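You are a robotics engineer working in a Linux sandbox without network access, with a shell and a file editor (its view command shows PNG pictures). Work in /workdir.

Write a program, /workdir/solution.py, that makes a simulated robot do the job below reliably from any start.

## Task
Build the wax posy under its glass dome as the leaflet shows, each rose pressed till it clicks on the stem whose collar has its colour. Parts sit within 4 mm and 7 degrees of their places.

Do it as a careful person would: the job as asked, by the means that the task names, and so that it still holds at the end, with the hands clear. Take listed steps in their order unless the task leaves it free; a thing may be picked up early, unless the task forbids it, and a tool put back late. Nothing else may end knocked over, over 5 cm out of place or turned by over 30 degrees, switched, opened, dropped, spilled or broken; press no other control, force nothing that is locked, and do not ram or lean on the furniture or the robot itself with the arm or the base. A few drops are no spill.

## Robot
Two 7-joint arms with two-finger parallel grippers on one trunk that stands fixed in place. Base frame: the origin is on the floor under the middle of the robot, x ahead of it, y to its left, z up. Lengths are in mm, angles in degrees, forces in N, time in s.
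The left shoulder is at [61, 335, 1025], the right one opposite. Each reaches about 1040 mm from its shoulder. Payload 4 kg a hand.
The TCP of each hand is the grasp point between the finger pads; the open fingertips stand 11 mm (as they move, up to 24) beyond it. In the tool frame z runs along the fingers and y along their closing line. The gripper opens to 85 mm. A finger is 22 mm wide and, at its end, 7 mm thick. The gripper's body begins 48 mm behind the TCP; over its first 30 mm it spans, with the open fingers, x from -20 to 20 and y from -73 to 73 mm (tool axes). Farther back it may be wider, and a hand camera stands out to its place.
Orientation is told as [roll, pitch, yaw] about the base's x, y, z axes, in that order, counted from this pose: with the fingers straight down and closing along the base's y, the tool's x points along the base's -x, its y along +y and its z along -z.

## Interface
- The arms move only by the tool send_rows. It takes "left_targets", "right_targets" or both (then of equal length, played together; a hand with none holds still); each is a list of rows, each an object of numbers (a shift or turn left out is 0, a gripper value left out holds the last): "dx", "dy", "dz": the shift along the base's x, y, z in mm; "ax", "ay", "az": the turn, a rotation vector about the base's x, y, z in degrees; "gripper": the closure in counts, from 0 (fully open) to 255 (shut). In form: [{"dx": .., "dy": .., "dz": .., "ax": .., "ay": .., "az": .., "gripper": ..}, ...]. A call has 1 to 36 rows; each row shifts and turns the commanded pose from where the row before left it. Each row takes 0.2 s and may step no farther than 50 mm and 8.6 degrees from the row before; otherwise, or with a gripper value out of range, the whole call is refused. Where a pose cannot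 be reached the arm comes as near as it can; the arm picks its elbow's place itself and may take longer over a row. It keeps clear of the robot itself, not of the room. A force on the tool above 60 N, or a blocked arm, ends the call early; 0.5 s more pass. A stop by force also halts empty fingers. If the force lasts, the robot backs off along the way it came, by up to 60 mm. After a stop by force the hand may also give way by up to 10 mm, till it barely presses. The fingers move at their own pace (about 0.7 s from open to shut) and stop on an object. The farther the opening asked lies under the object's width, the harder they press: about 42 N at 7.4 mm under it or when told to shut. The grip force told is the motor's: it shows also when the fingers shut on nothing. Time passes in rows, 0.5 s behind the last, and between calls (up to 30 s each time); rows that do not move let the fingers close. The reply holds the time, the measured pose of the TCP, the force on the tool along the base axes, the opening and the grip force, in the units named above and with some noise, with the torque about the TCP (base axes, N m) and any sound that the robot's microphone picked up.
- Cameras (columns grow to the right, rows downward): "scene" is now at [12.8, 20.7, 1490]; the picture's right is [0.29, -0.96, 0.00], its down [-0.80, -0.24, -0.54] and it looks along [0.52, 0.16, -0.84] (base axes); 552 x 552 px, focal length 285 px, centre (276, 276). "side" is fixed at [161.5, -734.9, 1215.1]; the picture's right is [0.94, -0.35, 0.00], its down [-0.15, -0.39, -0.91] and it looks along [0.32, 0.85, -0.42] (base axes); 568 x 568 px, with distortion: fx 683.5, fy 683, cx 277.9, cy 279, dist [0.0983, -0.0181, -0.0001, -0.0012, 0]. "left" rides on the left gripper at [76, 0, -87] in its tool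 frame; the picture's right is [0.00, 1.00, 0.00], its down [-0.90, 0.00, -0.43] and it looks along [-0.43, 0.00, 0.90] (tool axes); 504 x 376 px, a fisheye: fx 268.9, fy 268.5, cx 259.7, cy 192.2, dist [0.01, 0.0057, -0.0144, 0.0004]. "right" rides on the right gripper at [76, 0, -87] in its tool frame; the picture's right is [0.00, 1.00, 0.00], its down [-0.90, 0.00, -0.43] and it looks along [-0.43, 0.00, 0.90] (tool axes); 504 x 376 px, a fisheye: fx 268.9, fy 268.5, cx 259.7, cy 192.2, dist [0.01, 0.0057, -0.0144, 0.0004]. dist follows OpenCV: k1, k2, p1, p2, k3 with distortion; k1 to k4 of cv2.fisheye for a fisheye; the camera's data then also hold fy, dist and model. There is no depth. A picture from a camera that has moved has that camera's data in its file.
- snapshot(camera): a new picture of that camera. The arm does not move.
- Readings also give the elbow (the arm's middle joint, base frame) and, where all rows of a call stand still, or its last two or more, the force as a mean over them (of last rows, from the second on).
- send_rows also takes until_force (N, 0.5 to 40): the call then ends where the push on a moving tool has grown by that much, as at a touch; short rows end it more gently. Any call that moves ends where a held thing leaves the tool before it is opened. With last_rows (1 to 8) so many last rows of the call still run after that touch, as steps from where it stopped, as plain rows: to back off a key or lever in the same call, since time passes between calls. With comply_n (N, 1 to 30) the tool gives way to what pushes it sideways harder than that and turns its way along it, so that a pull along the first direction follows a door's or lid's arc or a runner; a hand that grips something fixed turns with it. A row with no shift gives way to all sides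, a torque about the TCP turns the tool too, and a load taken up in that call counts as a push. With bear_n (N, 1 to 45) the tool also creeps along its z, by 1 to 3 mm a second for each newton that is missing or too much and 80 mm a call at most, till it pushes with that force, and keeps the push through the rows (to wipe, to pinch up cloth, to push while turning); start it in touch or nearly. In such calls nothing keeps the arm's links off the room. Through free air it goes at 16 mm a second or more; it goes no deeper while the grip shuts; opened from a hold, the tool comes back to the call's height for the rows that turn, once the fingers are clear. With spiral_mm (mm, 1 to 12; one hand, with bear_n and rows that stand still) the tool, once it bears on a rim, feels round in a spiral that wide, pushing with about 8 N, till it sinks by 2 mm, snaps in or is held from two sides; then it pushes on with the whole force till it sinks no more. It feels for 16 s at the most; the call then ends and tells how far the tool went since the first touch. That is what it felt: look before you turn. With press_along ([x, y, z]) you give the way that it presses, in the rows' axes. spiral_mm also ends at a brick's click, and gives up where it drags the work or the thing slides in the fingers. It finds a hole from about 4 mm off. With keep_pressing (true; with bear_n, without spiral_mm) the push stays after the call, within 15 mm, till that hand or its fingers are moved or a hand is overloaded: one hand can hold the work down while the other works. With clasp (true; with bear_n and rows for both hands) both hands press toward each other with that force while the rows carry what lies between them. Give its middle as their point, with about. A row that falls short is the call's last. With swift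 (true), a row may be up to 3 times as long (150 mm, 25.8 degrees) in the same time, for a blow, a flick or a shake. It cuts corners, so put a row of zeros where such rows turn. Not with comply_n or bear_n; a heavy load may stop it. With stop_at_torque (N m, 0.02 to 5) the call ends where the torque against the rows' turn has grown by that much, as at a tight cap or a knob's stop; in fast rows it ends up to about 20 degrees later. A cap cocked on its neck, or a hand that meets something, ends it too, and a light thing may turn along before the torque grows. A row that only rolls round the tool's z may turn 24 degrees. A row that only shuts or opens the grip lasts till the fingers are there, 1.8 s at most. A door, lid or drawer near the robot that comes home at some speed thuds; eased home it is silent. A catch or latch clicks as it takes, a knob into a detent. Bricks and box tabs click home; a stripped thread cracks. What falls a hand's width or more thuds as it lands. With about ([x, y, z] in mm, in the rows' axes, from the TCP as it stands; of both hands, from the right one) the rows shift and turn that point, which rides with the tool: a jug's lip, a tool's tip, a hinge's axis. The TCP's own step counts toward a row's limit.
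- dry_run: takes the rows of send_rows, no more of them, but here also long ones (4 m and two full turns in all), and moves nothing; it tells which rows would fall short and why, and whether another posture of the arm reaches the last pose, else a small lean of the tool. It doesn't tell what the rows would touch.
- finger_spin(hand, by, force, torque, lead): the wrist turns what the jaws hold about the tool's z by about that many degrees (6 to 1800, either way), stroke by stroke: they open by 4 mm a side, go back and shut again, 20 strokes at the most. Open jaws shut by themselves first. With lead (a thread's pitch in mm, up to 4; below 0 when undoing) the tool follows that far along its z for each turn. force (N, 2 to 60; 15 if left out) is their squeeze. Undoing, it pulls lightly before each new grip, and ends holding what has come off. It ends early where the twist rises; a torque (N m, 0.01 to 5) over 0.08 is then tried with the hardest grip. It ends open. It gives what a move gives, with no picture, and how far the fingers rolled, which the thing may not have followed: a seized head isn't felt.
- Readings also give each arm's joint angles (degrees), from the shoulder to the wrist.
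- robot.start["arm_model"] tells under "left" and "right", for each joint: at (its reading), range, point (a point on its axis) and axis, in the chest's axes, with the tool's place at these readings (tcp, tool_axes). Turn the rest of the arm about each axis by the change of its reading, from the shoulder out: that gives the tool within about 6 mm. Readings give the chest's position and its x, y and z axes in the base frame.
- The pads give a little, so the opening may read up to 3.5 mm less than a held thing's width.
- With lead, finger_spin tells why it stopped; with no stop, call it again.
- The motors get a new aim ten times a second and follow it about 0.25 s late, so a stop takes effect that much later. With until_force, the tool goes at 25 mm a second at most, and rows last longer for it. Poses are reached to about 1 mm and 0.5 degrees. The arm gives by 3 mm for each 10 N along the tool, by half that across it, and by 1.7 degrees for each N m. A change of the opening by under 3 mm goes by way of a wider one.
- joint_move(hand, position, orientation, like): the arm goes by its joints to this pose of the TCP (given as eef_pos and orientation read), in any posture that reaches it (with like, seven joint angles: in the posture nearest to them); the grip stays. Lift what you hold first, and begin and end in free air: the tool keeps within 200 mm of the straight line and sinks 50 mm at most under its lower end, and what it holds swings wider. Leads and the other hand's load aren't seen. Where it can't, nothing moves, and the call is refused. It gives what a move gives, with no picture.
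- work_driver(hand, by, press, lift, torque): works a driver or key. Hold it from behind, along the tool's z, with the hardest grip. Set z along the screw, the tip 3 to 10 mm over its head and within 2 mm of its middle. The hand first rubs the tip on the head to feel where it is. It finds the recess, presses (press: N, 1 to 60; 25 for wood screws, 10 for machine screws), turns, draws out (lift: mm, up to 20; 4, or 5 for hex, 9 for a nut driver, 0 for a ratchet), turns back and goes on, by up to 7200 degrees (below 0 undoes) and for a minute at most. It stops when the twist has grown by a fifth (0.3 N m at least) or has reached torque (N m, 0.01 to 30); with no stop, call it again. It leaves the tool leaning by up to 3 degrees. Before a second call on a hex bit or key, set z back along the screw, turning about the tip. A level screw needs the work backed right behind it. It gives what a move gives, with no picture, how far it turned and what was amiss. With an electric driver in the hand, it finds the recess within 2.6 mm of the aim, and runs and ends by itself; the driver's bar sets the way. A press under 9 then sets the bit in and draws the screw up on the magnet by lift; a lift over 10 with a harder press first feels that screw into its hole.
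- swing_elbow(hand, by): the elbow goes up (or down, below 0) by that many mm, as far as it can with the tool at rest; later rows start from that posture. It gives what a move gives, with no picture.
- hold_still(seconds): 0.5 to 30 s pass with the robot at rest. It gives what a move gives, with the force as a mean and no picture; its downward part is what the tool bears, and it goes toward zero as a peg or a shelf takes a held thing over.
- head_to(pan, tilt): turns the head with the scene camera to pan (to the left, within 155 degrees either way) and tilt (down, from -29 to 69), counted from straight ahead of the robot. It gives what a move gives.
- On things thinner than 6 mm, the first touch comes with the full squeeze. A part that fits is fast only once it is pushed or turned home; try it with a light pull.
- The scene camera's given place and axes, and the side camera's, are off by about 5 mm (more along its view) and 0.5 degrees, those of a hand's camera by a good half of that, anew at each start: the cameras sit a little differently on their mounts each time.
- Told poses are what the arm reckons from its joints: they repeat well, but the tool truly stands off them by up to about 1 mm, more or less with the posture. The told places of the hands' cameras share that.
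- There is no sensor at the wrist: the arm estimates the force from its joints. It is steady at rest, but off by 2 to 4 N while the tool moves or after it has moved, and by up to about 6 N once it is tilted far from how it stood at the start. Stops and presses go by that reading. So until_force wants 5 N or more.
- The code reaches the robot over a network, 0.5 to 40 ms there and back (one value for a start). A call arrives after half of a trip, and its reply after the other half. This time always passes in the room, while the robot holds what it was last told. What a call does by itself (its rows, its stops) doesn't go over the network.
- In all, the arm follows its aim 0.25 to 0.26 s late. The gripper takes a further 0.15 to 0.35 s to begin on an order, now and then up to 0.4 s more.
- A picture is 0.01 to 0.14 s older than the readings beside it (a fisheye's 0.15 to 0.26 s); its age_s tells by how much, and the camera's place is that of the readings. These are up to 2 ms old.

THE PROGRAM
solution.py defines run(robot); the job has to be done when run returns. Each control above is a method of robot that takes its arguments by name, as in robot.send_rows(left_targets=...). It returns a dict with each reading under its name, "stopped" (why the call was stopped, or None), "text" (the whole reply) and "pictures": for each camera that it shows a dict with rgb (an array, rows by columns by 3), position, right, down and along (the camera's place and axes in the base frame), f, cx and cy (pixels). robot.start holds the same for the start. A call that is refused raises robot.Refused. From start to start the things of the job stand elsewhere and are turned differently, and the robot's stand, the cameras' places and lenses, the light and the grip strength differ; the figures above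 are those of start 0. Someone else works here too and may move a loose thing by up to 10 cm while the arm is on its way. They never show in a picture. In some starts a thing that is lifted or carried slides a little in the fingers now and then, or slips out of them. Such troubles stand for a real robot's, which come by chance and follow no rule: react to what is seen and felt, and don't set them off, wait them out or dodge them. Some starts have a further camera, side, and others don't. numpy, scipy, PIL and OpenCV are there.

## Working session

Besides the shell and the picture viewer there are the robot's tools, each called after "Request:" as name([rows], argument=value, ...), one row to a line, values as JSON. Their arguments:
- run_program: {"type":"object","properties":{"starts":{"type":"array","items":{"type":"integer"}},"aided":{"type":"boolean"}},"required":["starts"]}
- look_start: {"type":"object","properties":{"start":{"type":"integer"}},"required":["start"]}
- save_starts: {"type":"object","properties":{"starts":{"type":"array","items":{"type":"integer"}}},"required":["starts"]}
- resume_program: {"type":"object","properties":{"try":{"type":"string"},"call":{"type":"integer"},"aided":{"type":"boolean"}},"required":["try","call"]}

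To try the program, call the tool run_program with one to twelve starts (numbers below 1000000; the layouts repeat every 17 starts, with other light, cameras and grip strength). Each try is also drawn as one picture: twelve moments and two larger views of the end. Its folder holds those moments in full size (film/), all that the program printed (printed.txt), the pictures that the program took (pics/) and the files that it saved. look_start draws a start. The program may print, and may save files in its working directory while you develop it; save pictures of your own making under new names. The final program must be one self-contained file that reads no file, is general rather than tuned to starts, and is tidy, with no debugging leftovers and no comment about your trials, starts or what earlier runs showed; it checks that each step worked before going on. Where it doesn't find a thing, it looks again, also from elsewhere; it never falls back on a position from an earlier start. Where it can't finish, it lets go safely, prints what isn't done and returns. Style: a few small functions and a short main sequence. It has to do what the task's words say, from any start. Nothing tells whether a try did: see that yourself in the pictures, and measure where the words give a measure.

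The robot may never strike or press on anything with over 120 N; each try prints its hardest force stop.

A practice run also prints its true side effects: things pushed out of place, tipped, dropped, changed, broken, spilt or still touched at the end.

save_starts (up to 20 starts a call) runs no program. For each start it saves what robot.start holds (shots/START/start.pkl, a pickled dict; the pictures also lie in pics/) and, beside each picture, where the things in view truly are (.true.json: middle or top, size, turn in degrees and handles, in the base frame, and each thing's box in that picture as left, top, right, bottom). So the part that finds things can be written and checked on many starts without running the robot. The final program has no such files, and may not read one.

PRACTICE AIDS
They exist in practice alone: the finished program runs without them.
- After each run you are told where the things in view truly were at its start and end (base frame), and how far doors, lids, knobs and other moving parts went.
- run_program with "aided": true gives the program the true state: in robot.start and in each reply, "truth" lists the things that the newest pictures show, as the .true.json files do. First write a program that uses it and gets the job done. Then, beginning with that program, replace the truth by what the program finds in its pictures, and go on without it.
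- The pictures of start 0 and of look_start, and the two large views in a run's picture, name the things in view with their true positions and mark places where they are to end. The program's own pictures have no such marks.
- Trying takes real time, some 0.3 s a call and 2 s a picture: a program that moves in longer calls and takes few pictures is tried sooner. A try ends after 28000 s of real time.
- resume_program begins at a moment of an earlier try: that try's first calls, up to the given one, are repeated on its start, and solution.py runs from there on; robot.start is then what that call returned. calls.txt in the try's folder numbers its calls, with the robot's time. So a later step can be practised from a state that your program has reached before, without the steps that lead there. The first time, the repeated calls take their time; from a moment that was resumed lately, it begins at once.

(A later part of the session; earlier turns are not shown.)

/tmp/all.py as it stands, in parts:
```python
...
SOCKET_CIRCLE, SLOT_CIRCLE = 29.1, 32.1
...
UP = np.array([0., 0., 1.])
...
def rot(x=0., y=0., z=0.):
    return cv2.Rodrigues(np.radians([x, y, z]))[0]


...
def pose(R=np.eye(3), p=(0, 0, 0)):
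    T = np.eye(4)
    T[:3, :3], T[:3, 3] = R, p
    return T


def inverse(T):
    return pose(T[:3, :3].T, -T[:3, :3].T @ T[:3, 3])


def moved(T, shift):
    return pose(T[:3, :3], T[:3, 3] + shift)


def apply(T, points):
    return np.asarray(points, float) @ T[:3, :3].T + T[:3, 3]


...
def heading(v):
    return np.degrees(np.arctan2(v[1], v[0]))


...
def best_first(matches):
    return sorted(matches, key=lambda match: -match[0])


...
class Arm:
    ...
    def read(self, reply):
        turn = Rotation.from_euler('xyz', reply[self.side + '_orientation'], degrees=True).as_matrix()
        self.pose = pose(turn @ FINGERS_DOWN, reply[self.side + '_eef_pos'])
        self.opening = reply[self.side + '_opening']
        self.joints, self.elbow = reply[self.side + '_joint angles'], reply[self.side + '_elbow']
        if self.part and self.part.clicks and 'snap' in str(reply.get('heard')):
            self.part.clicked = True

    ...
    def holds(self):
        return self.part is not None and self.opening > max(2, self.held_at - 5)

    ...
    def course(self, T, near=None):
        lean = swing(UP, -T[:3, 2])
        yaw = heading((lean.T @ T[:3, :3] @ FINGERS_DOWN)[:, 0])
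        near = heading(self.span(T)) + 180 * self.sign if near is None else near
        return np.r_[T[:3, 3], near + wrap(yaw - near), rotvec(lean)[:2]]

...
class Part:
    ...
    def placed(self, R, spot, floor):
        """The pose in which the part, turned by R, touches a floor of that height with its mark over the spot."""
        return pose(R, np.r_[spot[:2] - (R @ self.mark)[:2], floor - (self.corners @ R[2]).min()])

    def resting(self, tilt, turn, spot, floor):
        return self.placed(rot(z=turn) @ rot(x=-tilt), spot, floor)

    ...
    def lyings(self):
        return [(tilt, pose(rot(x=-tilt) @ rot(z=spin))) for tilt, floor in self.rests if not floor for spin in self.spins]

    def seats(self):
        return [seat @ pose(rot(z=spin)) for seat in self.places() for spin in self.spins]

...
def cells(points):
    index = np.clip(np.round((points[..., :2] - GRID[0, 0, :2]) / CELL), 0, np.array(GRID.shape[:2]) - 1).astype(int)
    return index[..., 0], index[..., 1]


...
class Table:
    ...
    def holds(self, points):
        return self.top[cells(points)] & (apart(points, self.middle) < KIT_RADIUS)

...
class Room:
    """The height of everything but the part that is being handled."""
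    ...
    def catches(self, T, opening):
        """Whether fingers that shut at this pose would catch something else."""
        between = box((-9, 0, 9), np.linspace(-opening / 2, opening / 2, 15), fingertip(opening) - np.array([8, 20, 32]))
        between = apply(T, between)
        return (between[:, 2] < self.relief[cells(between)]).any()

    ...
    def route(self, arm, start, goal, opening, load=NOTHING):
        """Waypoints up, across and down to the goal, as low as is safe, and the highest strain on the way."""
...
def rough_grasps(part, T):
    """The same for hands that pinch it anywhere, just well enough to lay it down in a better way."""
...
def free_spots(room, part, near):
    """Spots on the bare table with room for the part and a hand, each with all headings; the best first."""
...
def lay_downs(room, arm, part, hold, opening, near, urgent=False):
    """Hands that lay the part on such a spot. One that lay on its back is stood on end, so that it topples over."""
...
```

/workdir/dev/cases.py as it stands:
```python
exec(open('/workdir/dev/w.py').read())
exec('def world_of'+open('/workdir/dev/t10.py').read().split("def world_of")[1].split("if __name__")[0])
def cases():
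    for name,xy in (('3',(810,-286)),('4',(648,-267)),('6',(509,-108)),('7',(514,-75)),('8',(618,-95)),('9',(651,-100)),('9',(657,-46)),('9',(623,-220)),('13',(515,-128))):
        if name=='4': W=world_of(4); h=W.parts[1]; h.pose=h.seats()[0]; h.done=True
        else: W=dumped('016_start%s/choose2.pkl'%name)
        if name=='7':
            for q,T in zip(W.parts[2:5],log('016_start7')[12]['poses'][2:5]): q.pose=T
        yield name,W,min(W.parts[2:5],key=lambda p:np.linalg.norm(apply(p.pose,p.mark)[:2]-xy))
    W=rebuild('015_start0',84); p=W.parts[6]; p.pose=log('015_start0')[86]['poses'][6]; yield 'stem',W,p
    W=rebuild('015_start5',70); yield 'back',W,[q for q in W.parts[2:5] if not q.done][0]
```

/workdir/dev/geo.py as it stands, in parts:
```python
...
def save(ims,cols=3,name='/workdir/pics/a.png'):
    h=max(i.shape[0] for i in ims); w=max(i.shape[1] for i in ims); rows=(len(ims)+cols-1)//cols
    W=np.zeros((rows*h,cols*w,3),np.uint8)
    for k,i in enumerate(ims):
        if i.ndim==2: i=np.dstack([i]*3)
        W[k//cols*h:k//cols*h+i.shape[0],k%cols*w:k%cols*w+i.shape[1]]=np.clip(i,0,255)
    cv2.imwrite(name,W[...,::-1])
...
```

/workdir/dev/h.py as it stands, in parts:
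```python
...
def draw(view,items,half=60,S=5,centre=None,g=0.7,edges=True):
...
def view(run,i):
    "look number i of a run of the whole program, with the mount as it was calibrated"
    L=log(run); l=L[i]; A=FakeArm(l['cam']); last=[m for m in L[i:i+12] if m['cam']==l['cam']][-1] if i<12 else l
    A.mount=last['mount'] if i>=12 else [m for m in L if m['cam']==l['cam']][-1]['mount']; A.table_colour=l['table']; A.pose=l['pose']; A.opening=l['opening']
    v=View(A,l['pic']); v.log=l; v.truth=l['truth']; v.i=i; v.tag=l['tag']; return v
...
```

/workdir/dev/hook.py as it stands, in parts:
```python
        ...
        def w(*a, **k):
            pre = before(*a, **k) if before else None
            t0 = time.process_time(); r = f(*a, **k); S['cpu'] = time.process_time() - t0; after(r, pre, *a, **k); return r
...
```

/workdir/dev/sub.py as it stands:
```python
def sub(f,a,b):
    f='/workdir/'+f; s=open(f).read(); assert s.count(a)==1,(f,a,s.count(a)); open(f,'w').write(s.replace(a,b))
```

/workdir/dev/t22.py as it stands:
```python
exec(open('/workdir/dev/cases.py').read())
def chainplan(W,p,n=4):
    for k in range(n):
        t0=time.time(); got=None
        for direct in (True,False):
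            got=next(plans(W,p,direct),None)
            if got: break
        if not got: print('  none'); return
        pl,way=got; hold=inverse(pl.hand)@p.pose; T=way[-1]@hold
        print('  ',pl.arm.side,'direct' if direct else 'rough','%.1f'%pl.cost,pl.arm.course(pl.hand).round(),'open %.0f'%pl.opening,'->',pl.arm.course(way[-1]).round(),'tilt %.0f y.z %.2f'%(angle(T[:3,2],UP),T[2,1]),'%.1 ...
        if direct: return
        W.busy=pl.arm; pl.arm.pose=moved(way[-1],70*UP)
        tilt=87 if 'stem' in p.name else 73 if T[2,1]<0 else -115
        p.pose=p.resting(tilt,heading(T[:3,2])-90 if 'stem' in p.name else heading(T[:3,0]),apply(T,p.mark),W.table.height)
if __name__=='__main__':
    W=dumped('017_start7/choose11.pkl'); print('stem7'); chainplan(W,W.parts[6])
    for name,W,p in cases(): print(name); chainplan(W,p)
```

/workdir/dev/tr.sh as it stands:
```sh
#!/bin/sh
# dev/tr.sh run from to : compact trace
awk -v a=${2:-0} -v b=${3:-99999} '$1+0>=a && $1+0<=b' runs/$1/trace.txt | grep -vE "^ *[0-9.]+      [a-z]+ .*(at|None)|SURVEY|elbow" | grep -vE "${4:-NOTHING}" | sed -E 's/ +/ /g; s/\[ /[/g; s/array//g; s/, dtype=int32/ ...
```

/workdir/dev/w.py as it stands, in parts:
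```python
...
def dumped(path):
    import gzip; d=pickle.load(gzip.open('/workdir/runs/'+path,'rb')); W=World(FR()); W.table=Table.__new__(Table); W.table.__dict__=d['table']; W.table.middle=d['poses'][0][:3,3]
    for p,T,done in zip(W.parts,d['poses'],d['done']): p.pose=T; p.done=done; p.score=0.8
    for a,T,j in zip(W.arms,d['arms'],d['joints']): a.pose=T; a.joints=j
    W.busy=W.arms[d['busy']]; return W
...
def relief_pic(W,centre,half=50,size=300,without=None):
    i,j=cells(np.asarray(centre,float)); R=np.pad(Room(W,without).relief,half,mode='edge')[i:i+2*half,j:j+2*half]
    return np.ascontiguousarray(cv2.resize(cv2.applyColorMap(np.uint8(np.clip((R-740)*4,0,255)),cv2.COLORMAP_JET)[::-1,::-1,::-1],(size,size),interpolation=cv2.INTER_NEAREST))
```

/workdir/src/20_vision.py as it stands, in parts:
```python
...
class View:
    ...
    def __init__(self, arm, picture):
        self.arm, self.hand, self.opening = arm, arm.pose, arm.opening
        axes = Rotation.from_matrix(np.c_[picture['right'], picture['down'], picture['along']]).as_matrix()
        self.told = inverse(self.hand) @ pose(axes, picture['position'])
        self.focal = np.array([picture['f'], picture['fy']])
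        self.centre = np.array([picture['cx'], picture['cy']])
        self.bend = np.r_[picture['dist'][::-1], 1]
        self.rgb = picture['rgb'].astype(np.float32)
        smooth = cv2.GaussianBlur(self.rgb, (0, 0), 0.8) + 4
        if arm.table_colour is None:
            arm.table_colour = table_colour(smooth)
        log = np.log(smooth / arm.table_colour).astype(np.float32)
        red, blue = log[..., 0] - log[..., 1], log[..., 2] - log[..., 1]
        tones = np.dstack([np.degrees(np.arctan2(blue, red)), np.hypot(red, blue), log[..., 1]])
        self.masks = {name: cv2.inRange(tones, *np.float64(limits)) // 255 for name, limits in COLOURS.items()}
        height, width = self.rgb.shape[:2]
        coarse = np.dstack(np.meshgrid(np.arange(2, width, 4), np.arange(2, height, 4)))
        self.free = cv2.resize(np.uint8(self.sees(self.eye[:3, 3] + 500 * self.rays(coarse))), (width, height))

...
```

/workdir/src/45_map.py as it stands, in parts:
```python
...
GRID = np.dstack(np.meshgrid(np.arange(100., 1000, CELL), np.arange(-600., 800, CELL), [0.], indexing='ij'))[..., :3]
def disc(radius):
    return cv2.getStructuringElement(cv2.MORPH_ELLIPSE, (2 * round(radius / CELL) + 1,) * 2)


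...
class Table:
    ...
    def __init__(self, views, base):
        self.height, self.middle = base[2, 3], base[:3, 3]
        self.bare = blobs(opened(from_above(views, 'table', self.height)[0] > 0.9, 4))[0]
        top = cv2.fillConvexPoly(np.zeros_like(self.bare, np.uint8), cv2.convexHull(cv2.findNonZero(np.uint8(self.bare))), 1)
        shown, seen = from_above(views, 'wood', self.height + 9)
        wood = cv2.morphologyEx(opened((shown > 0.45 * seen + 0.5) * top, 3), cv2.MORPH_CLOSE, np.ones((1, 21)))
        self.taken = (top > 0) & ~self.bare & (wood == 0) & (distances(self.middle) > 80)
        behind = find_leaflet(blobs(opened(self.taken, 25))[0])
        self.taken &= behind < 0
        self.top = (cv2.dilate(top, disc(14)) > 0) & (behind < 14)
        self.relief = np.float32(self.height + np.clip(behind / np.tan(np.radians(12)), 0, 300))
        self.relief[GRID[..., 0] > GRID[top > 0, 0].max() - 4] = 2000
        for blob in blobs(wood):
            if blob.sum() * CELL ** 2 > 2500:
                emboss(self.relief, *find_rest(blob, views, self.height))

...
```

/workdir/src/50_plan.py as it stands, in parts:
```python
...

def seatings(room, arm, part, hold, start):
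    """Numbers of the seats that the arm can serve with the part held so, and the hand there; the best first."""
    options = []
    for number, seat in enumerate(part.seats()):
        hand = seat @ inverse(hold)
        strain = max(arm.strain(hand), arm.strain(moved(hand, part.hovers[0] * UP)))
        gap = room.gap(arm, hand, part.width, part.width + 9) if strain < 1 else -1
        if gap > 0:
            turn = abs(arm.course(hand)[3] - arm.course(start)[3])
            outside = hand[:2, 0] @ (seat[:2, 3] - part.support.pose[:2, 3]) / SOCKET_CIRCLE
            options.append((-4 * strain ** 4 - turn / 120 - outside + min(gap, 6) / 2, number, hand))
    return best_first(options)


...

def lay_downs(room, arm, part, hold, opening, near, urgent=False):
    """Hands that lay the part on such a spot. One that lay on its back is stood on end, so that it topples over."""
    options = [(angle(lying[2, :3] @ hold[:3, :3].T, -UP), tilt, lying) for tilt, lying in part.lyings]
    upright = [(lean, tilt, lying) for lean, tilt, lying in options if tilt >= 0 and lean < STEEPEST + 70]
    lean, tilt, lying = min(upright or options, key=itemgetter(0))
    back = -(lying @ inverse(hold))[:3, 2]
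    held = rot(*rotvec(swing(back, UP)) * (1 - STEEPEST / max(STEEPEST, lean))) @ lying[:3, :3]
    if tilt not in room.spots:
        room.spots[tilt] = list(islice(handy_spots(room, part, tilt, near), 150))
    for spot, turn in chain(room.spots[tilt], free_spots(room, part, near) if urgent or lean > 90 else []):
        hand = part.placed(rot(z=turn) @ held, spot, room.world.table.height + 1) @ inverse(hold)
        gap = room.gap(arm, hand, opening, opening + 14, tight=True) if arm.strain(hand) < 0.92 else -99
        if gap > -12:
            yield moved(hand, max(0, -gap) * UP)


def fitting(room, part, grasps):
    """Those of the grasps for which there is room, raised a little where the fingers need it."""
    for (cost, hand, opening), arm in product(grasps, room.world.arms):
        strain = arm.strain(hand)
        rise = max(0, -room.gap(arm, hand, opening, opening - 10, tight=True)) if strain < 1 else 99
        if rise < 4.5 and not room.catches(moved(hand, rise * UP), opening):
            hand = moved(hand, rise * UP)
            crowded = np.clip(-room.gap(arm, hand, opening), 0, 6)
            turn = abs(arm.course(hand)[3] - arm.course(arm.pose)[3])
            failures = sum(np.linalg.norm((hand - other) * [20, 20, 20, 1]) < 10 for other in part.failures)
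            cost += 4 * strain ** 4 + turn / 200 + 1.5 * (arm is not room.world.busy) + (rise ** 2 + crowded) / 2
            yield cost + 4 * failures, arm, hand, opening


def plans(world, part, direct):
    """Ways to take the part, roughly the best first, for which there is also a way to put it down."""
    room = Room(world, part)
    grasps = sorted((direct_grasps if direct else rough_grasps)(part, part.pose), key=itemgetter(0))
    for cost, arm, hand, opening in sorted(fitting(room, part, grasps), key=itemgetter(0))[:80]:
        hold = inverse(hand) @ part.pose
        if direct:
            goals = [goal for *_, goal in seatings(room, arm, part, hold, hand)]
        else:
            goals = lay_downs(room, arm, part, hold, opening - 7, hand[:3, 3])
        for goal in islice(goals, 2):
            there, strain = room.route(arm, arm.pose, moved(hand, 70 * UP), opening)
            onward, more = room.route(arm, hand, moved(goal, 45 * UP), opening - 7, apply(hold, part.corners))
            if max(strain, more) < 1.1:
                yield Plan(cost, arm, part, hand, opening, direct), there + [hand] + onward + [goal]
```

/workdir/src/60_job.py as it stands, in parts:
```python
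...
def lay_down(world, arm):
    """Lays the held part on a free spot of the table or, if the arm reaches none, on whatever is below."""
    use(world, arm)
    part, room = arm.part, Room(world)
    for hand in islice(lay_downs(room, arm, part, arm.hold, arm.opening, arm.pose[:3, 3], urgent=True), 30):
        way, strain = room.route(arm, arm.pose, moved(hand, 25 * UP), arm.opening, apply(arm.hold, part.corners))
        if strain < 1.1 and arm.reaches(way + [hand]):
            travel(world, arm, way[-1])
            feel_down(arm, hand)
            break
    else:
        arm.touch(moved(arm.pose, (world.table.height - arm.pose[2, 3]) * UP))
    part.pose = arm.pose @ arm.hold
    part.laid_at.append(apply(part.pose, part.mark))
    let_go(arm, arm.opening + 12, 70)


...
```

```bash
cd /workdir && cat > /tmp/e.py <<'E'
exec(open('/workdir/dev/sub.py').read())
sub('src/50_plan.py','''def seatings(room, arm, part, hold, start):
    """Numbers of the seats that the arm can serve with the part held so, and the hand there; the best first."""
    options = []
    for number, seat in enumerate(part.seats()):
        hand = seat @ inverse(hold)
        strain = max(arm.strain(hand), arm.strain(moved(hand, part.hovers[0] * UP)))
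        gap = room.gap(arm, hand, part.width, part.width + 9) if strain < 1 else -1
        if gap > 0:
            turn = abs(arm.course(hand)[3] - arm.course(start)[3])
            outside = hand[:2, 0] @ (seat[:2, 3] - part.support.pose[:2, 3]) / SOCKET_CIRCLE
            options.append((-4 * strain ** 4 - turn / 120 - outside + min(gap, 6) / 2, number, hand))
    return best_first(options)
''','''def seatings(room, arm, part, hold, start, tight=True):
    """Numbers of the seats that the arm can serve with the part held so, and the hand there; the best first."""
    options, openings = [], (part.width, part.width + 9)
    for number, seat in enumerate(part.seats()):
        hand = seat @ inverse(hold)
        strain = max(arm.strain(hand), arm.strain(moved(hand, part.hovers[0] * UP)))
        if strain < 1 and room.gap(arm, hand, *openings, tight=tight) > 0:
            turn = abs(arm.course(hand)[3] - arm.course(start)[3])
            outside = hand[:2, 0] @ (seat[:2, 3] - part.support.pose[:2, 3]) / SOCKET_CIRCLE
            gap = np.clip(room.gap(arm, hand, *openings), -6, 6)
            options.append((-4 * strain ** 4 - turn / 120 - outside + gap / 2 - 5 * (gap < 0), number, hand))
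    return best_first(options)
''')
sub('src/50_plan.py','''    for cost, arm, hand, opening in sorted(fitting(room, part, grasps), key=itemgetter(0))[:80]:
        hold = inverse(hand) @ part.pose
        if direct:
            goals = [goal for *_, goal in seatings(room, arm, part, hold, hand)]
''','''    options = sorted(fitting(room, part, grasps), key=itemgetter(0))[:80]
    for tight, (cost, arm, hand, opening) in product((False, True) if direct else [True], options):
        hold = inverse(hand) @ part.pose
        if direct:
            goals = [goal for *_, goal in seatings(room, arm, part, hold, hand, tight)]
''')
E
python3 /tmp/e.py; cat > /tmp/a.py <<'E'
exec(open('/workdir/dev/t22.py').read().split("if __name__")[0])
for k in (10,13):
    W=dumped('023_start40/choose%d.pkl'%k); chainplan(W,W.parts[5])
E
python3 /tmp/a.py; W=200 dev/tr.sh 023_start37 180 1100 'look|refresh|hold|feel' | head -50; grep -n " leaf " runs/023_start37/trace.txt | grep -v "PLAN\|MISHAP\|refresh" | cut -c1-150 | head -30
```

```text
   right rough 2.3 [ 417.  -65.  765. -180.    0.    0.] open 22 -> [ 346.  -26.  766. -153.  -13.   20.] tilt 87 y.z -1.00 5.0s
   left direct 7.2 [328. -37. 761. 210.  30. -51.] open 23 -> [426.  16. 808.  56.  23. -16.] tilt 0 y.z 0.00 0.2s
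   right rough 1.8 [ 417.  -65.  765. -180.    0.    0.] open 22 -> [ 343.  -23.  770. -123.  -21.   11.] tilt 87 y.z -1.00 4.9s
   left direct 10.6 [334. -40. 762. 240.  44. -26.] open 23 -> [424.  13. 806.  56.  30. -20.] tilt 0 y.z -0.00 0.1s
 182.5 PLAN 2 leaf left direct cost 2.6 [482.2 162.3 763.2 78.6 -44.1 8.9] open 36 lean 28 cpu 0.3
 190.3 still True score 0.97/0.93 moved [-0. 1. -0.] at [477.9 142.1 743.7] tilt 73 yaw -11 ERR [-0.1 1.1 0.7] tt 73 yaw -11.0
 193.2 still True score 0.98/0.93 moved [0.2 0. -0. ] at [478.2 142.1 743.7] tilt 73 yaw -11 ERR [0.2 1.1 0.7] tt 73 yaw -11.0
 196.7 take True opening 22.8 F [-0.8, -2.4, 2.8]
 217.1 PLAN 3 leaf left direct cost 2.8 [450.8 24.8 763.2 206.8 20.3 -40.2] open 36 lean 28 cpu 0.1
 228.7 still True score 0.94/0.95 moved [-0.6 0.2 -0. ] at [469.4 34.7 743.7] tilt 73 yaw 117 ERR [-0.6 -0.3 0.7] tt 73 yaw 117.0
 231.6 still True score 0.92/0.95 moved [-0.3 0. -0. ] at [469.1 34.7 743.7] tilt 73 yaw 117 ERR [-0.9 -0.3 0.7] tt 73 yaw 117.0
 235.1 take True opening 22.8 F [0.8, -1.1, 4.5]
 256.9 MISHAP there is no way to take the leaf choose (([611.7, 29. , 856.3, 299.3, -24.1, -13.8]), ([11, 42, -14, 90, -16, 27, -125]))
 376.7 INSPECT leaf score 0.87 at [809.9 -286.9 739.5] tilt 75 yaw -179 ERR [0.9 -0.9 -0.5] tt 79 yaw -174.0 cpu 4
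 376.7 MISHAP there is no way to take the leaf choose (([738.6, -359.8, 850.3, -26.9, -0.3, -0.1]), ([-13, 66, -41, 38, 38, 82, 141]))
 499.8 INSPECT leaf score 0.87 at [809.6 -286.7 739.4] tilt 74 yaw -180 ERR [0.6 -0.7 -0.6] tt 79 yaw -174.0 cpu 4
 499.8 MISHAP there is no way to take the leaf choose (([738.3, -360.1, 850. , -27.3, 0. , 0. ]), ([-6, 62, -14, 39, 13, 79, 150]))
 621.1 INSPECT leaf score 0.87 at [810. -287. 739.4] tilt 75 yaw -179 ERR [1. -1. -0.6] tt 79 yaw -174.0 cpu 8
 621.1 MISHAP there is no way to take the leaf choose (([738.7, -360.9, 849.4, -27.1, -0.4, 0. ]), ([-8, 63, -19, 39, 18, 79, 148]))
 747.9 INSPECT leaf score 0.88 at [809.8 -287.2 739.7] tilt 75 yaw -179 ERR [0.8 -1.2 -0.3] tt 79 yaw -174.0 cpu 5
 747.9 MISHAP there is no way to take the leaf choose (([731.9, -359. , 854.7, -26.6, 0. , 0. ]), ([-10, 62, -25, 41, 23, 79, 146]))
 866.5 INSPECT leaf score 0.87 at [809.7 -287.1 739.8] tilt 75 yaw -179 ERR [0.7 -1.1 -0.2] tt 79 yaw -174.0 cpu 6
 866.5 MISHAP there is no way to take the leaf choose (([732.3, -358.6, 855.1, -26.7, -0.1, -0. ]), ([-10, 63, -29, 41, 26, 79, 145]))
 987.9 INSPECT leaf score 0.88 at [809.7 -287. 739.8] tilt 74 yaw -179 ERR [0.7 -1. -0.2] tt 79 yaw -174.0 cpu 5
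 987.9 PLAN 10 leaf right ROUGH cost 22.7 [802.2 -302.5 763.4 -120. 39. -22.5] open 42 lean 38 cpu 9.0
1012.1 still True score 0.94/0.88 moved [-0.3 -0.9 0. ] at [808.8 -287.9 739.8] tilt 74 yaw -175 ERR [-0.2 -1.9 -0.2] tt 79 yaw -174.0
1015.0 still True score 0.95/0.88 moved [0.2 0.1 0. ] at [809. -287.8 739.8] tilt 74 yaw -175 ERR [-0. -1.8 -0.2] tt 79 yaw -174.0
1018.6 take True opening 24.4 F [-0.3, 1.1, 1.1]
1042.7 laid down [487.5 290.1 838. -92.1 41.3 2.6]
1065.7 INSPECT leaf score 0.92 at [481.4 306.5 744.2] tilt 73 yaw -152 ERR [-0.6 -0.5 1.2] tt 73 yaw -152.0 cpu 2
1065.7 PLAN 11 leaf left direct cost 7.1 [492.4 286.1 762.2 298.4 46.6 25.2] open 36 lean 20 cpu 0.1
1083.2 still True score 0.99/0.92 moved [0. -0.3 -0. ] at [481.4 306.2 744.2] tilt 73 yaw -152 ERR [-0.6 -0.8 1.2] tt 73 yaw -152.0
1086.2 still True score 0.98/0.92 moved [0.2 -0.5 -0. ] at [481.6 305.8 744.2] tilt 73 yaw -152 ERR [-0.4 -1.2 1.2] tt 73 yaw -152.0
1090.0 take True opening 22.8 F [0.6, -0.1, 1.8]
5:  81.2      leaf 0.95  at [470.1  34.5 743.7] tilt 73 yaw 117 ERR [ 0.1 -0.5  0.7] true tilt 73 yaw 117.0
6:  81.2      leaf 0.93  at [477.9 141.1 743.7] tilt 73 yaw -11 ERR [-0.1  0.1  0.7] true tilt 73 yaw -11.0
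7:  81.2      leaf 0.84 ODD at [ 807.3 -286.8  740.3] tilt 81 yaw -174 ERR [-1.7 -0.8  0.3] true tilt 79 yaw -174.0
34: 170.0 INSPECT leaf score 0.88 at [ 809.6 -287.   739.7] tilt 75 yaw -179 ERR [ 0.6 -1.  -0.3] true tilt 79 yaw -174.0 cpu 5
67: 334.2      leaf 0.85 ODD at [ 807.3 -286.9  740.2] tilt 80 yaw -173 ERR [-1.7 -0.9  0.2] true tilt 79 yaw -174.0
80: 376.7 INSPECT leaf score 0.87 at [ 809.9 -286.9  739.5] tilt 75 yaw -179 ERR [ 0.9 -0.9 -0.5] true tilt 79 yaw -174.0 cpu 4
84: 458.1      leaf 0.86 ODD at [ 807.4 -286.9  740.2] tilt 81 yaw -174 ERR [-1.6 -0.9  0.2] true tilt 79 yaw -174.0
97: 499.8 INSPECT leaf score 0.87 at [ 809.6 -286.7  739.4] tilt 74 yaw -180 ERR [ 0.6 -0.7 -0.6] true tilt 79 yaw -174.0 cpu 4
100: 577.0      leaf 0.84 ODD at [ 808.  -287.   739.8] tilt 80 yaw -173 ERR [-1.  -1.  -0.2] true tilt 79 yaw -174.0
113: 621.1 INSPECT leaf score 0.87 at [ 810.  -287.   739.4] tilt 75 yaw -179 ERR [ 1.  -1.  -0.6] true tilt 79 yaw -174.0 cpu 8
116: 702.7      leaf 0.79 ODD at [ 802.3 -285.5  744.2] tilt 73 yaw 178 ERR [-6.7  0.5  4.2] true tilt 79 yaw -174.0
129: 747.9 INSPECT leaf score 0.88 at [ 809.8 -287.2  739.7] tilt 75 yaw -179 ERR [ 0.8 -1.2 -0.3] true tilt 79 yaw -174.0 cpu 5
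132: 824.1      leaf 0.79 ODD at [ 802.5 -285.6  744.2] tilt 73 yaw 178 ERR [-6.5  0.4  4.2] true tilt 79 yaw -174.0
145: 866.5 INSPECT leaf score 0.87 at [ 809.7 -287.1  739.8] tilt 75 yaw -179 ERR [ 0.7 -1.1 -0.2] true tilt 79 yaw -174.0 cpu 6
148: 943.8      leaf 0.83 ODD at [ 805.2 -286.4  742. ] tilt 82 yaw -174 ERR [-3.8 -0.4  2. ] true tilt 79 yaw -174.0
161: 987.9 INSPECT leaf score 0.88 at [ 809.7 -287.   739.8] tilt 74 yaw -179 ERR [ 0.7 -1.  -0.2] true tilt 79 yaw -174.0 cpu 5
174:1065.7 INSPECT leaf score 0.92 at [481.4 306.5 744.2] tilt 73 yaw -152 ERR [-0.6 -0.5  1.2] true tilt 73 yaw -152.0 cpu 2
```

```bash
cd /workdir && cat > /tmp/a.py <<'E'
exec(open('/workdir/dev/t22.py').read().split("if __name__")[0])
run='023_start37'; L=log(run)
idx=[i for i,l in enumerate(L) if 'inspect' in l['tag']]
W=dumped(run+'/choose4.pkl'); p=[q for q in W.parts[2:5] if not q.done][0]; print(p.name,p.pose.round(2))
ims=[]
for i in idx[-9:-6]:
    v=view(run,i); ims.append(cv2.resize(draw(v,[(p.shape,p.pose)],100,2,edges=False),(400,400)))
ims.append(relief_pic(W,apply(p.pose,p.mark),70,400,p))
save(ims,4)
def why2(W,p):
    room=Room(W,p)
    for direct in (True,False):
        G=sorted((direct_grasps if direct else rough_grasps)(p,p.pose),key=itemgetter(0))
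        R=[(round(room.gap(a,h,o,o-10,tight=True),1),round(c,1),a.side,a.course(h).round(),round(o),room.catches(h,o),round(a.strain(h),2)) for c,h,o in G for a in W.arms if a.strain(h)<1.2]
        R.sort(key=lambda r:-r[0]); print(direct,len(G),len(R))
        for r in R[:8]: print('   ',r)
        F=sorted(fitting(room,p,G),key=itemgetter(0)); print('  fit',len(F))
        for cost,arm,hand,o in F[:8]:
            hold=inverse(hand)@p.pose
            goals=[g for *_,g in seatings(room,arm,p,hold,hand)] if direct else list(islice(lay_downs(room,arm,p,hold,o-7,hand[:3,3]),2))
            there,s=room.route(arm,arm.pose,moved(hand,70*UP),o)
            on=[room.route(arm,hand,moved(g,45*UP),o-7,apply(hold,p.corners)) for g in goals[:2]]
            print('   ',arm.side,'%.1f'%cost,arm.course(hand).round(),'there s %.2f'%s,'goals',len(goals),['s %.2f'%s for w,s in on])
why2(W,p)
E
python3 /tmp/a.py | sed 's/np.float64//g; s/np.False_/F/; s/array//'; grep -c "dry" runs/023_start37/trace.txt; grep "dry" runs/023_start37/trace.txt | head -5 | cut -c1-330
```

```text
leaf [[  -1.      0.09   -0.    809.07]
 [  -0.02   -0.25   -0.97 -262.26]
 [  -0.09   -0.96    0.26  739.3 ]
 [   0.      0.      0.      1.  ]]
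True 20 4
    ((-1226.4), 7.8, 'right', ([ 808., -301.,  763.,  -87.,   31.,   -4.]), 31, F, (1.16))
    ((-1227.9), 4.8, 'right', ([ 808., -301.,  763.,  -87.,   31.,   -4.]), 36, F, (1.16))
    ((-1228.8), 6.8, 'right', ([ 808., -305.,  761.,  -87.,   31.,   -4.]), 31, F, (1.17))
    ((-1230.3), 3.8, 'right', ([ 808., -305.,  761.,  -87.,   31.,   -4.]), 36, F, (1.17))
  fit 0
False 5760 2328
    ((-4.3), (8.0), 'right', ([ 802., -302.,  759., -300.,   39.,  -23.]), 42, F, (0.77))
    ((-4.3), (8.0), 'right', ([ 802., -302.,  759., -120.,   39.,  -23.]), 42, F, (0.77))
    ((-4.3), (11.0), 'right', ([ 802., -307.,  759., -300.,   39.,  -23.]), 38, F, (0.77))
    ((-4.3), (11.0), 'right', ([ 802., -307.,  759., -120.,   39.,  -23.]), 38, F, (0.77))
    ((-4.4), (8.8), 'right', ([ 802., -307.,  756., -120.,   52.,  -30.]), 38, F, (0.75))
    ((-4.4), (11.8), 'right', ([ 800., -311.,  756., -120.,   52.,  -30.]), 38, F, (0.75))
    ((-4.6), (11.0), 'right', ([ 802., -302.,  759., -300.,   39.,  -23.]), 37, F, (0.77))
    ((-4.6), (11.0), 'right', ([ 802., -302.,  759., -120.,   39.,  -23.]), 37, F, (0.77))
  fit 6
    right 21.4 [ 802. -307.  760. -120.   52.  -30.] there s 0.77 goals 0 []
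    right 23.4 [ 802. -302.  763. -120.   39.  -23.] there s 0.89 goals 0 []
    right 23.5 [ 802. -307.  763. -120.   39.  -23.] there s 0.89 goals 0 []
    right 24.3 [ 802. -302.  763. -300.   39.  -23.] there s 0.89 goals 0 []
    right 24.4 [ 802. -307.  763. -300.   39.  -23.] there s 0.89 goals 0 []
    right 24.4 [ 800. -311.  760. -120.   52.  -30.] there s 0.77 goals 0 []
0
```

View /workdir/pics/a.png

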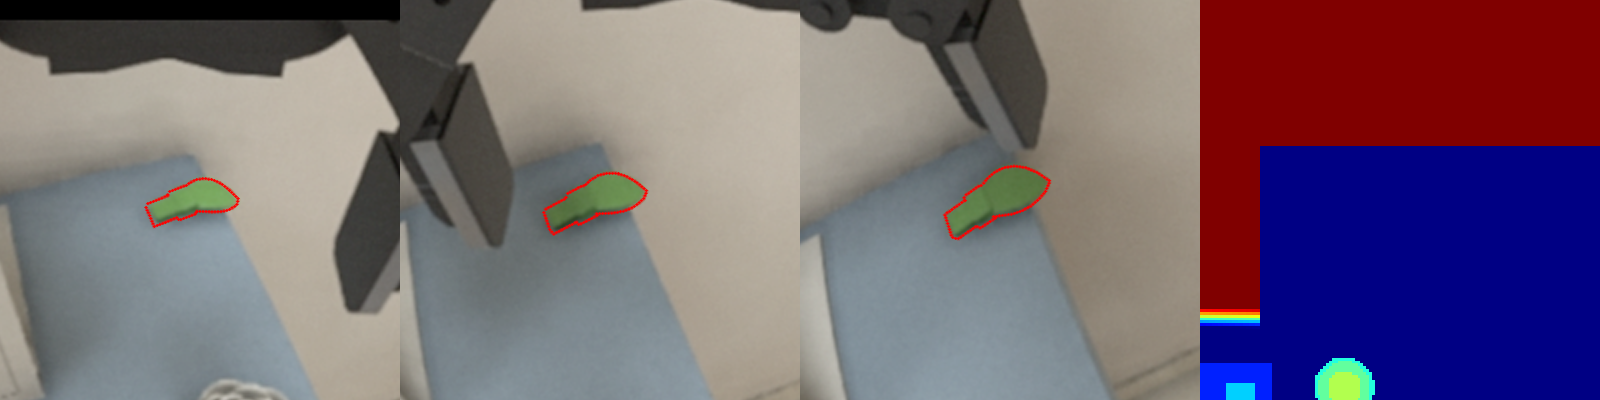

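```bash
cd /workdir && cat > /tmp/a.py <<'E'
exec(open('/workdir/dev/t22.py').read().split("if __name__")[0])
run='023_start37'
W=dumped(run+'/choose4.pkl'); p=[q for q in W.parts[2:5] if not q.done][0]; room=Room(W,p)
F=sorted(fitting(room,p,sorted(rough_grasps(p,p.pose),key=itemgetter(0))),key=itemgetter(0))
cost,arm,hand,o=F[1]; hold=inverse(hand)@p.pose
print(len(list(lay_downs(room,arm,p,hold,o-7,hand[:3,3]))),{k:len(v) for k,v in room.spots.items()})
fs=list(free_spots(room,p,hand[:3,3])); print(len(fs),np.array([s[:2] for s,t in fs[::12]]).astype(int).tolist())
for spot,turn in room.spots[73][::5]:
    h=p.placed(rot(z=turn)@p.lyings[0][1][:3,:3],spot,741)@inverse(hold)
    print(spot[:2],turn,'%.2f'%arm.strain(h),'%.1f'%room.gap(arm,h,o-7,o+7,tight=True),arm.course(h).round())
R=np.clip((room.relief-740)*4,0,255).astype(np.uint8); im=cv2.applyColorMap(R,cv2.COLORMAP_JET)[...,::-1].copy(); im[~W.table.bare&(R==0)]=90
for s,t in fs[::12]: i,j=cells(s); im[i-1:i+2,j-1:j+2]=255
save([np.ascontiguousarray(im[::-1,::-1])],1)
E
python3 /tmp/a.py
```

```text
0 {73: 33}
600 [[550, 180], [640, 180], [760, -240], [460, -240], [580, 180], [550, 210], [610, 180], [490, -30], [580, 210], [640, 210], [610, 210], [670, 180], [760, 300], [760, 330], [670, 210], [760, 360], [760, 390], [460, -30], [550, 240], [490, 420], [490, 360], [490, 390], [670, 150], [790, 300], [520, 420], [460, 360], [730, 420], [790, 360], [790, 330], [520, 390], [460, 390], [490, 330], [790, 390], [550, 420], [760, 420], [460, 420], [520, 300], [520, 360], [460, 330], [580, 240], [730, 390], [520, 330], [610, 450], [730, 300], [580, 450], [550, 450], [640, 450], [670, 450], [520, 450], [700, 420]]
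[550. 180.] 150 1.29 4.1 [ 542.  177.  769. -153.   22.  -34.]
[550. 240.] 150 1.15 4.1 [ 542.  237.  769. -153.   22.  -34.]
[490. 390.] 180 1.32 4.1 [ 484.  383.  769. -123.   36.  -19.]
[790. 360.] 30 3.12 -1219.5 [ 792.  369.  769. -273.  -41.   -2.]
[490. 330.] 150 1.04 4.1 [ 482.  327.  769. -153.   22.  -34.]
[460. 420.] 180 1.47 4.1 [ 454.  413.  769. -123.   36.  -19.]
[580. 240.] 150 1.12 4.1 [ 572.  237.  769. -153.   22.  -34.]
```

View /workdir/pics/a.png

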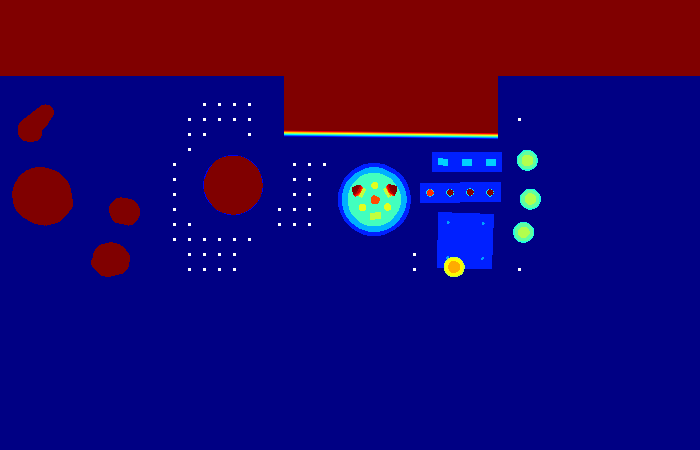

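```bash
cd /workdir && cat > /tmp/e.py <<'E'
exec(open('/workdir/dev/sub.py').read())
sub('src/50_plan.py','''product((False, True) if direct else [True], options):''','''product((False, True), options):''')
sub('src/50_plan.py','''lay_downs(room, arm, part, hold, opening - 7, hand[:3, 3])''','''lay_downs(room, arm, part, hold, opening - 7, hand[:3, 3], tight)''')
sub('src/50_plan.py','''def lay_downs(room, arm, part, hold, opening, near, urgent=False):''','''def lay_downs(room, arm, part, hold, opening, near, anywhere=True):''')
sub('src/50_plan.py','''    for spot, turn in chain(room.spots[tilt], free_spots(room, part, near) if urgent or lean > 90 else []):
''','''    others = free_spots(room, part, room.world.table.middle) if anywhere or lean > 90 else []
    for spot, turn in chain(room.spots[tilt], others):
''')
sub('src/60_job.py''',''', arm.pose[:3, 3], urgent=True), 30)''',''', arm.pose[:3, 3]), 30)''')
sub('src/45_map.py','''        self.relief[GRID[..., 0] > GRID[top > 0, 0].max() - 4] = 2000
''','''        self.relief[(cv2.dilate(top, disc(4)) == 0) & (behind < 0)] -= 15
        self.relief[GRID[..., 0] > GRID[top > 0, 0].max() - 4] = 2000
''')
E
python3 /tmp/e.py; grep -n "def world_of" -A3 dev/w.py | head; cat > /tmp/a.py <<'E'
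exec(open('/workdir/dev/t22.py').read().split("if __name__")[0])
run='023_start37'
for k in (4,5,6):
  for low in (0,1):
    W=dumped(run+'/choose%d.pkl'%k); p=[q for q in W.parts[2:5] if not q.done][0]
    if low:
        t=W.table; top=cv2.fillConvexPoly(np.zeros_like(t.bare, np.uint8), cv2.convexHull(cv2.findNonZero(np.uint8(t.bare))), 1)
        t.relief[(cv2.dilate(top,disc(4))==0)&(t.relief<t.height+0.1)]-=15
    print(k,low); chainplan(W,p)
E
python3 /tmp/a.py
```

```text
2:exec(open('/workdir/dev/t10.py').read().split("def world_of")[0])
3-def rebuild(run,i,busy=None):
4-    L=log(run); W=World(FR()); last=max(k for k in range(i+1) if 'sweep' in L[k]['tag']); first=last
5-    while 'sweep' in L[first-1]['tag']: first-=1
4 0
   right rough 21.4 [ 802. -307.  760. -120.   52.  -30.] open 38 -> [ 537.  180.  767. -183.    1.  -56.] tilt 73 y.z -0.96 4.0s
   right rough 1.8 [ 549.  179.  768. -150.    8.  -13.] open 36 -> [ 549.  179.  769. -120.   13.   -8.] tilt 73 y.z -0.96 5.4s
   left direct 5.9 [542. 167. 762. 240.  46. -27.] open 36 -> [571.  48. 816. 181.  -0.  20.] tilt 0 y.z -0.00 0.1s
4 1
   right rough 32.2 [ 803. -300.  760. -327.   26.  -19.] open 49 -> [543. 178. 769.   1.  12. -24.] tilt 73 y.z -0.96 4.1s
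   left direct 5.9 [542. 167. 762. 240.  46. -27.] open 36 -> [571.  48. 816. 181.  -0.  20.] tilt 0 y.z -0.00 0.1s
5 0
  none
5 1
   right rough 21.1 [ 803. -308.  761. -130.   41.  -22.] open 39 -> [ 492.  287.  768. -103.   42.    4.] tilt 73 y.z -0.96 4.4s
   left direct 8.3 [498. 287. 762. 300.  46.  27.] open 36 -> [571.  48. 816. 181.  -0.  20.] tilt 0 y.z 0.00 0.1s
6 0
  none
6 1
   right rough 20.8 [ 803. -308.  761. -130.   41.  -22.] open 39 -> [ 492.  286.  768. -102.   43.    4.] tilt 73 y.z -0.96 4.5s
   left direct 8.3 [498. 287. 762. 300.  46.  27.] open 36 -> [571.  48. 816. 181.  -0.  20.] tilt 0 y.z -0.00 0.1s
```

```bash
cd /workdir && cat > /tmp/e.py <<'E'
exec(open('/workdir/dev/sub.py').read())
sub('src/50_plan.py','if rise < 4.5 and','if rise < 5.5 and')
E
python3 /tmp/e.py; ls runs | grep -E "^02[13]" | tr '\n' ' '; cat > dev/fuzz.py <<'E'
# random landings on flat ground: can the planner bring the part to its seat?
exec(open('/workdir/dev/w.py').read())
import re
def stages():
    out=[]
    for run in sorted(os.listdir('/workdir/runs')):
        if run[:3] in ('021','023'):
            seen=set()
            for l in open('/workdir/runs/%s/trace.txt'%run):
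                m=re.search(r'PLAN (\d+) (.*) (left|right) direct',l)
                if m and m[2] not in ('holder','dome'): out.append((run,int(m[1]),m[2]))
    return out
def land(W,p,rng):
    room=Room(W,p); a,b=p.pose[:3,3],W.base.pose[:3,3]
    for _ in range(500):
        spot=a+(b-a)*rng.random()+rng.normal(0,70,3)
        tilt=rng.choice({'l':[73,-115],'m':[87],'e':[60,60,180]}['l' if p.name=='leaf' else p.name[-1]])
        floor=room.relief[cells(spot)]
        if floor>W.table.height+11 or floor<W.table.height-1: continue
        T=p.resting(tilt,rng.uniform(0,360),spot,floor); C=apply(T,p.corners); C=np.vstack([C,(C+C.mean(0))/2,C.mean(0)])
        if (C[:,2]>room.relief[cells(C)]-0.5).all() and room.relief[cells(C.mean(0))]==floor and W.table.holds(C).all() and (floor>W.table.height+1 or W.table.bare[cells(C.mean(0))]): return tilt,T
def first_plan(W,p):
    for direct,limit in ((True,10),(False,12),(True,99),(False,99)):
        got=next(takewhile(lambda w:w[0].cost<limit,plans(W,p,direct)),None)
        if got: return got
def chain_(W,p,n=5):
    out=[]
    for k in range(n):
        got=first_plan(W,p)
        if not got: return out+['NONE']
        pl,way=got; hold=inverse(pl.hand)@p.pose; T=way[-1]@hold
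        out.append('%s%s%.0f'%(pl.arm.side[0],'d' if pl.direct else 'R',pl.cost))
        if pl.direct: return out
        W.busy=pl.arm; pl.arm.pose=moved(way[-1],70*UP); p.laid_at.append(apply(T,p.mark))
        if p.name=='leaf': p.pose=p.resting(73 if T[2,1]<0.3 else -115,heading(T[:3,0]),apply(T,p.mark),W.table.height)
        else: p.pose=p.resting(87 if 'stem' in p.name else 0 if T[2,2]>0.97 else 60,heading(T[:3,2])-90,apply(T,p.mark),W.table.height)
    return out+['LOOP']
def case(seed):
    rng=np.random.default_rng(seed); run,k,name=ST[rng.integers(len(ST))]
    W=dumped('%s/choose%d.pkl'%(run,k)); p=[q for q in W.parts if q.name==name and not q.done and q.pose is not None][0]
    got=land(W,p,rng)
    if got: p.pose=got[1]; return run,k,W,p,got[0]
ST=stages()
if __name__=='__main__':
    for seed in (map(int,sys.argv[2:]) if sys.argv[1]=='s' else range(int(sys.argv[1]),int(sys.argv[2]))):
        c=case(seed)
        if not c: continue
        run,k,W,p,tilt=c; t0=time.time(); at=apply(p.pose,p.mark).round()
        print(seed,run,k,p.name,tilt,at,' '.join(chain_(W,p)),'%.0fs'%(time.time()-t0),flush=True)
E
(OMP_NUM_THREADS=1 timeout 560 python3 dev/fuzz.py 0 100 > /tmp/f0.txt 2>&1 &) ; OMP_NUM_THREADS=1 timeout 560 python3 dev/fuzz.py 100 200 > /tmp/f1.txt 2>&1; sleep 3; cat /tmp/f0.txt /tmp/f1.txt | wc -l; grep -hE "NONE|LOOP|Error" /tmp/f0.txt /tmp/f1.txt; cat /tmp/f0.txt /tmp/f1.txt | awk '{print NF}' | sort | uniq -c
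```

```text
021_start1 021_start10 021_start11 021_start15 021_start16 021_start2 021_start7 023_start34 023_start36 023_start37 023_start38 023_start39 023_start40 023_start42 023_start43 023_start44 023_start46 023_start47 023_start48 128
103 023_start38 8 yellow stem 87 [ 418. -178.  746.] NONE 6s
      4 10
     29 11
     68 12
     25 13
      2 14
```

```bash
cd /workdir && cat /tmp/f0.txt /tmp/f1.txt | grep -E "[Rd][0-9][0-9]|R.* .R.* .R" | cut -c1-120 | head -50; cat > /tmp/a.py <<'E'
exec(open('/workdir/dev/fuzz.py').read().split("if __name__")[0])
run,k,W,p,tilt=case(103)
room=Room(W,p); R=Room(W)
save([relief_pic(W,apply(p.pose,p.mark),50,400)],1)
G=sorted(rough_grasps(p,p.pose),key=itemgetter(0))
R=[(round(room.gap(a,h,o,o-10,tight=True),1),round(c,1),a.side,a.course(h).round(),round(o),room.catches(h,o),round(a.strain(h),2)) for c,h,o in G for a in W.arms if a.strain(h)<1]
R.sort(key=lambda r:-r[0])
for r in R[:8]: print('   ',r)
E
python3 /tmp/a.py | sed 's/np.float64//g; s/np.False_/F/; s/array//'
```

```text
2 023_start46 4 leaf -115 [423. 206. 744.] lR21 lR18 ld7 25s
4 023_start43 4 leaf -115 [524. -61. 743.] rR32 rR18 rR2 ld3 41s
5 023_start42 3 leaf -115 [367. 216. 743.] lR24 lR17 ld2 37s
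6 023_start36 7 leaf -115 [656.  40. 743.] lR30 lR19 ld2 22s
12 023_start39 10 pink stem 87 [524. -65. 756.] lR10 ld6 6s
13 023_start47 10 leaf -115 [407.  93. 744.] lR24 lR18 ld3 30s
16 023_start38 3 leaf 73 [ 411. -110.  750.] lR10 ld4 8s
17 023_start43 10 yellow stem 87 [ 521. -144.  745.] rR12 rd5 10s
19 023_start39 2 leaf -115 [390. 196. 743.] lR20 lR18 ld4 32s
27 021_start1 3 leaf -115 [420. 162. 744.] lR20 ld3 18s
30 021_start11 2 leaf -115 [475.   5. 743.] rR23 rR19 lR3 ld10 32s
34 021_start10 9 leaf -115 [510.  86. 744.] lR21 ld5 12s
35 021_start11 2 leaf 73 [ 507. -217.  749.] rR25 ld4 11s
37 021_start15 3 leaf -115 [291. 137. 744.] lR21 lR18 ld4 21s
41 023_start40 11 red stem 87 [371. -74. 745.] rR15 rd8 12s
46 023_start37 13 red stem 87 [538. -67. 746.] rR10 ld7 5s
50 023_start44 3 leaf -115 [706.   0. 744.] lR31 rR19 rR2 ld4 31s
51 023_start34 4 leaf -115 [502. 296. 745.] lR29 rR19 lR6 ld2 32s
53 023_start43 13 white stem 87 [663.  71. 746.] lR12 ld7 14s
100 023_start43 15 red rose 60 [650. -38. 757.] rR12 ld2 4s
102 023_start36 7 leaf -115 [ 415. -133.  752.] rR20 rd8 15s
106 023_start38 7 leaf -115 [506. 137. 744.] rR22 rR3 rd5 23s
108 021_start1 3 leaf -115 [392. 182. 744.] lR23 lR18 ld5 30s
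116 021_start16 8 red stem 87 [ 542. -105.  746.] rR26 rd9 12s
118 023_start34 8 leaf -115 [495. 194. 745.] rR26 lR18 ld1 25s
121 021_start2 4 leaf -115 [ 504. -199.  752.] rR25 rR17 rd2 30s
122 023_start46 10 white stem 87 [374.  13. 747.] rR18 ld8 16s
129 023_start38 9 red stem 87 [399. -21. 746.] lR12 lR2 ld8 17s
134 023_start44 5 leaf -115 [ 811. -223.  744.] rR26 rR17 rR2 rd5 36s
137 023_start37 3 leaf -115 [506. -90. 753.] lR22 lR17 ld3 22s
138 023_start40 6 leaf -115 [334. -48. 744.] rR23 rR17 rd2 28s
141 023_start34 8 leaf -115 [490. 218. 745.] rd19 8s
142 021_start1 8 yellow stem 87 [360.  43. 745.] rR13 rd6 9s
147 021_start10 7 leaf -115 [645. -45. 744.] lR30 rR19 rR2 rd2 30s
148 021_start10 16 pink rose 60 [691.   9. 758.] rR11 ld3 4s
160 021_start10 9 leaf -115 [499. 187. 744.] rR23 rR3 ld6 17s
164 023_start38 10 pink stem 87 [518.   9. 746.] lR14 ld8 10s
170 023_start44 10 red stem 87 [547. 238. 746.] lR17 ld6 10s
171 023_start44 10 red stem 87 [667.   3. 746.] lR22 ld6 10s
    ((-5.6), (21.2), 'left', ([ 421., -165.,  765.,  180.,  -12.,    0.]), 54, F, (0.57))
    ((-5.6), (21.2), 'right', ([ 421., -165.,  765., -180.,  -12.,    0.]), 54, F, (0.61))
    ((-5.9), (21.2), 'left', ([ 421., -165.,  765.,    0.,  -12.,    0.]), 54, F, (0.79))
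    ((-5.9), (21.2), 'right', ([ 421., -165.,  765.,    0.,  -12.,    0.]), 54, F, (0.89))
    ((-6.3), (24.2), 'left', ([ 421., -165.,  765.,    0.,  -12.,    0.]), 49, np.True_, (0.79))
    ((-6.3), (24.2), 'right', ([ 421., -165.,  765.,    0.,  -12.,    0.]), 49, np.True_, (0.89))
    ((-6.3), (24.2), 'left', ([ 421., -165.,  765.,  180.,  -12.,    0.]), 49, np.True_, (0.57))
    ((-6.3), (24.2), 'right', ([ 421., -165.,  765., -180.,  -12.,    0.]), 49, np.True_, (0.61))
```

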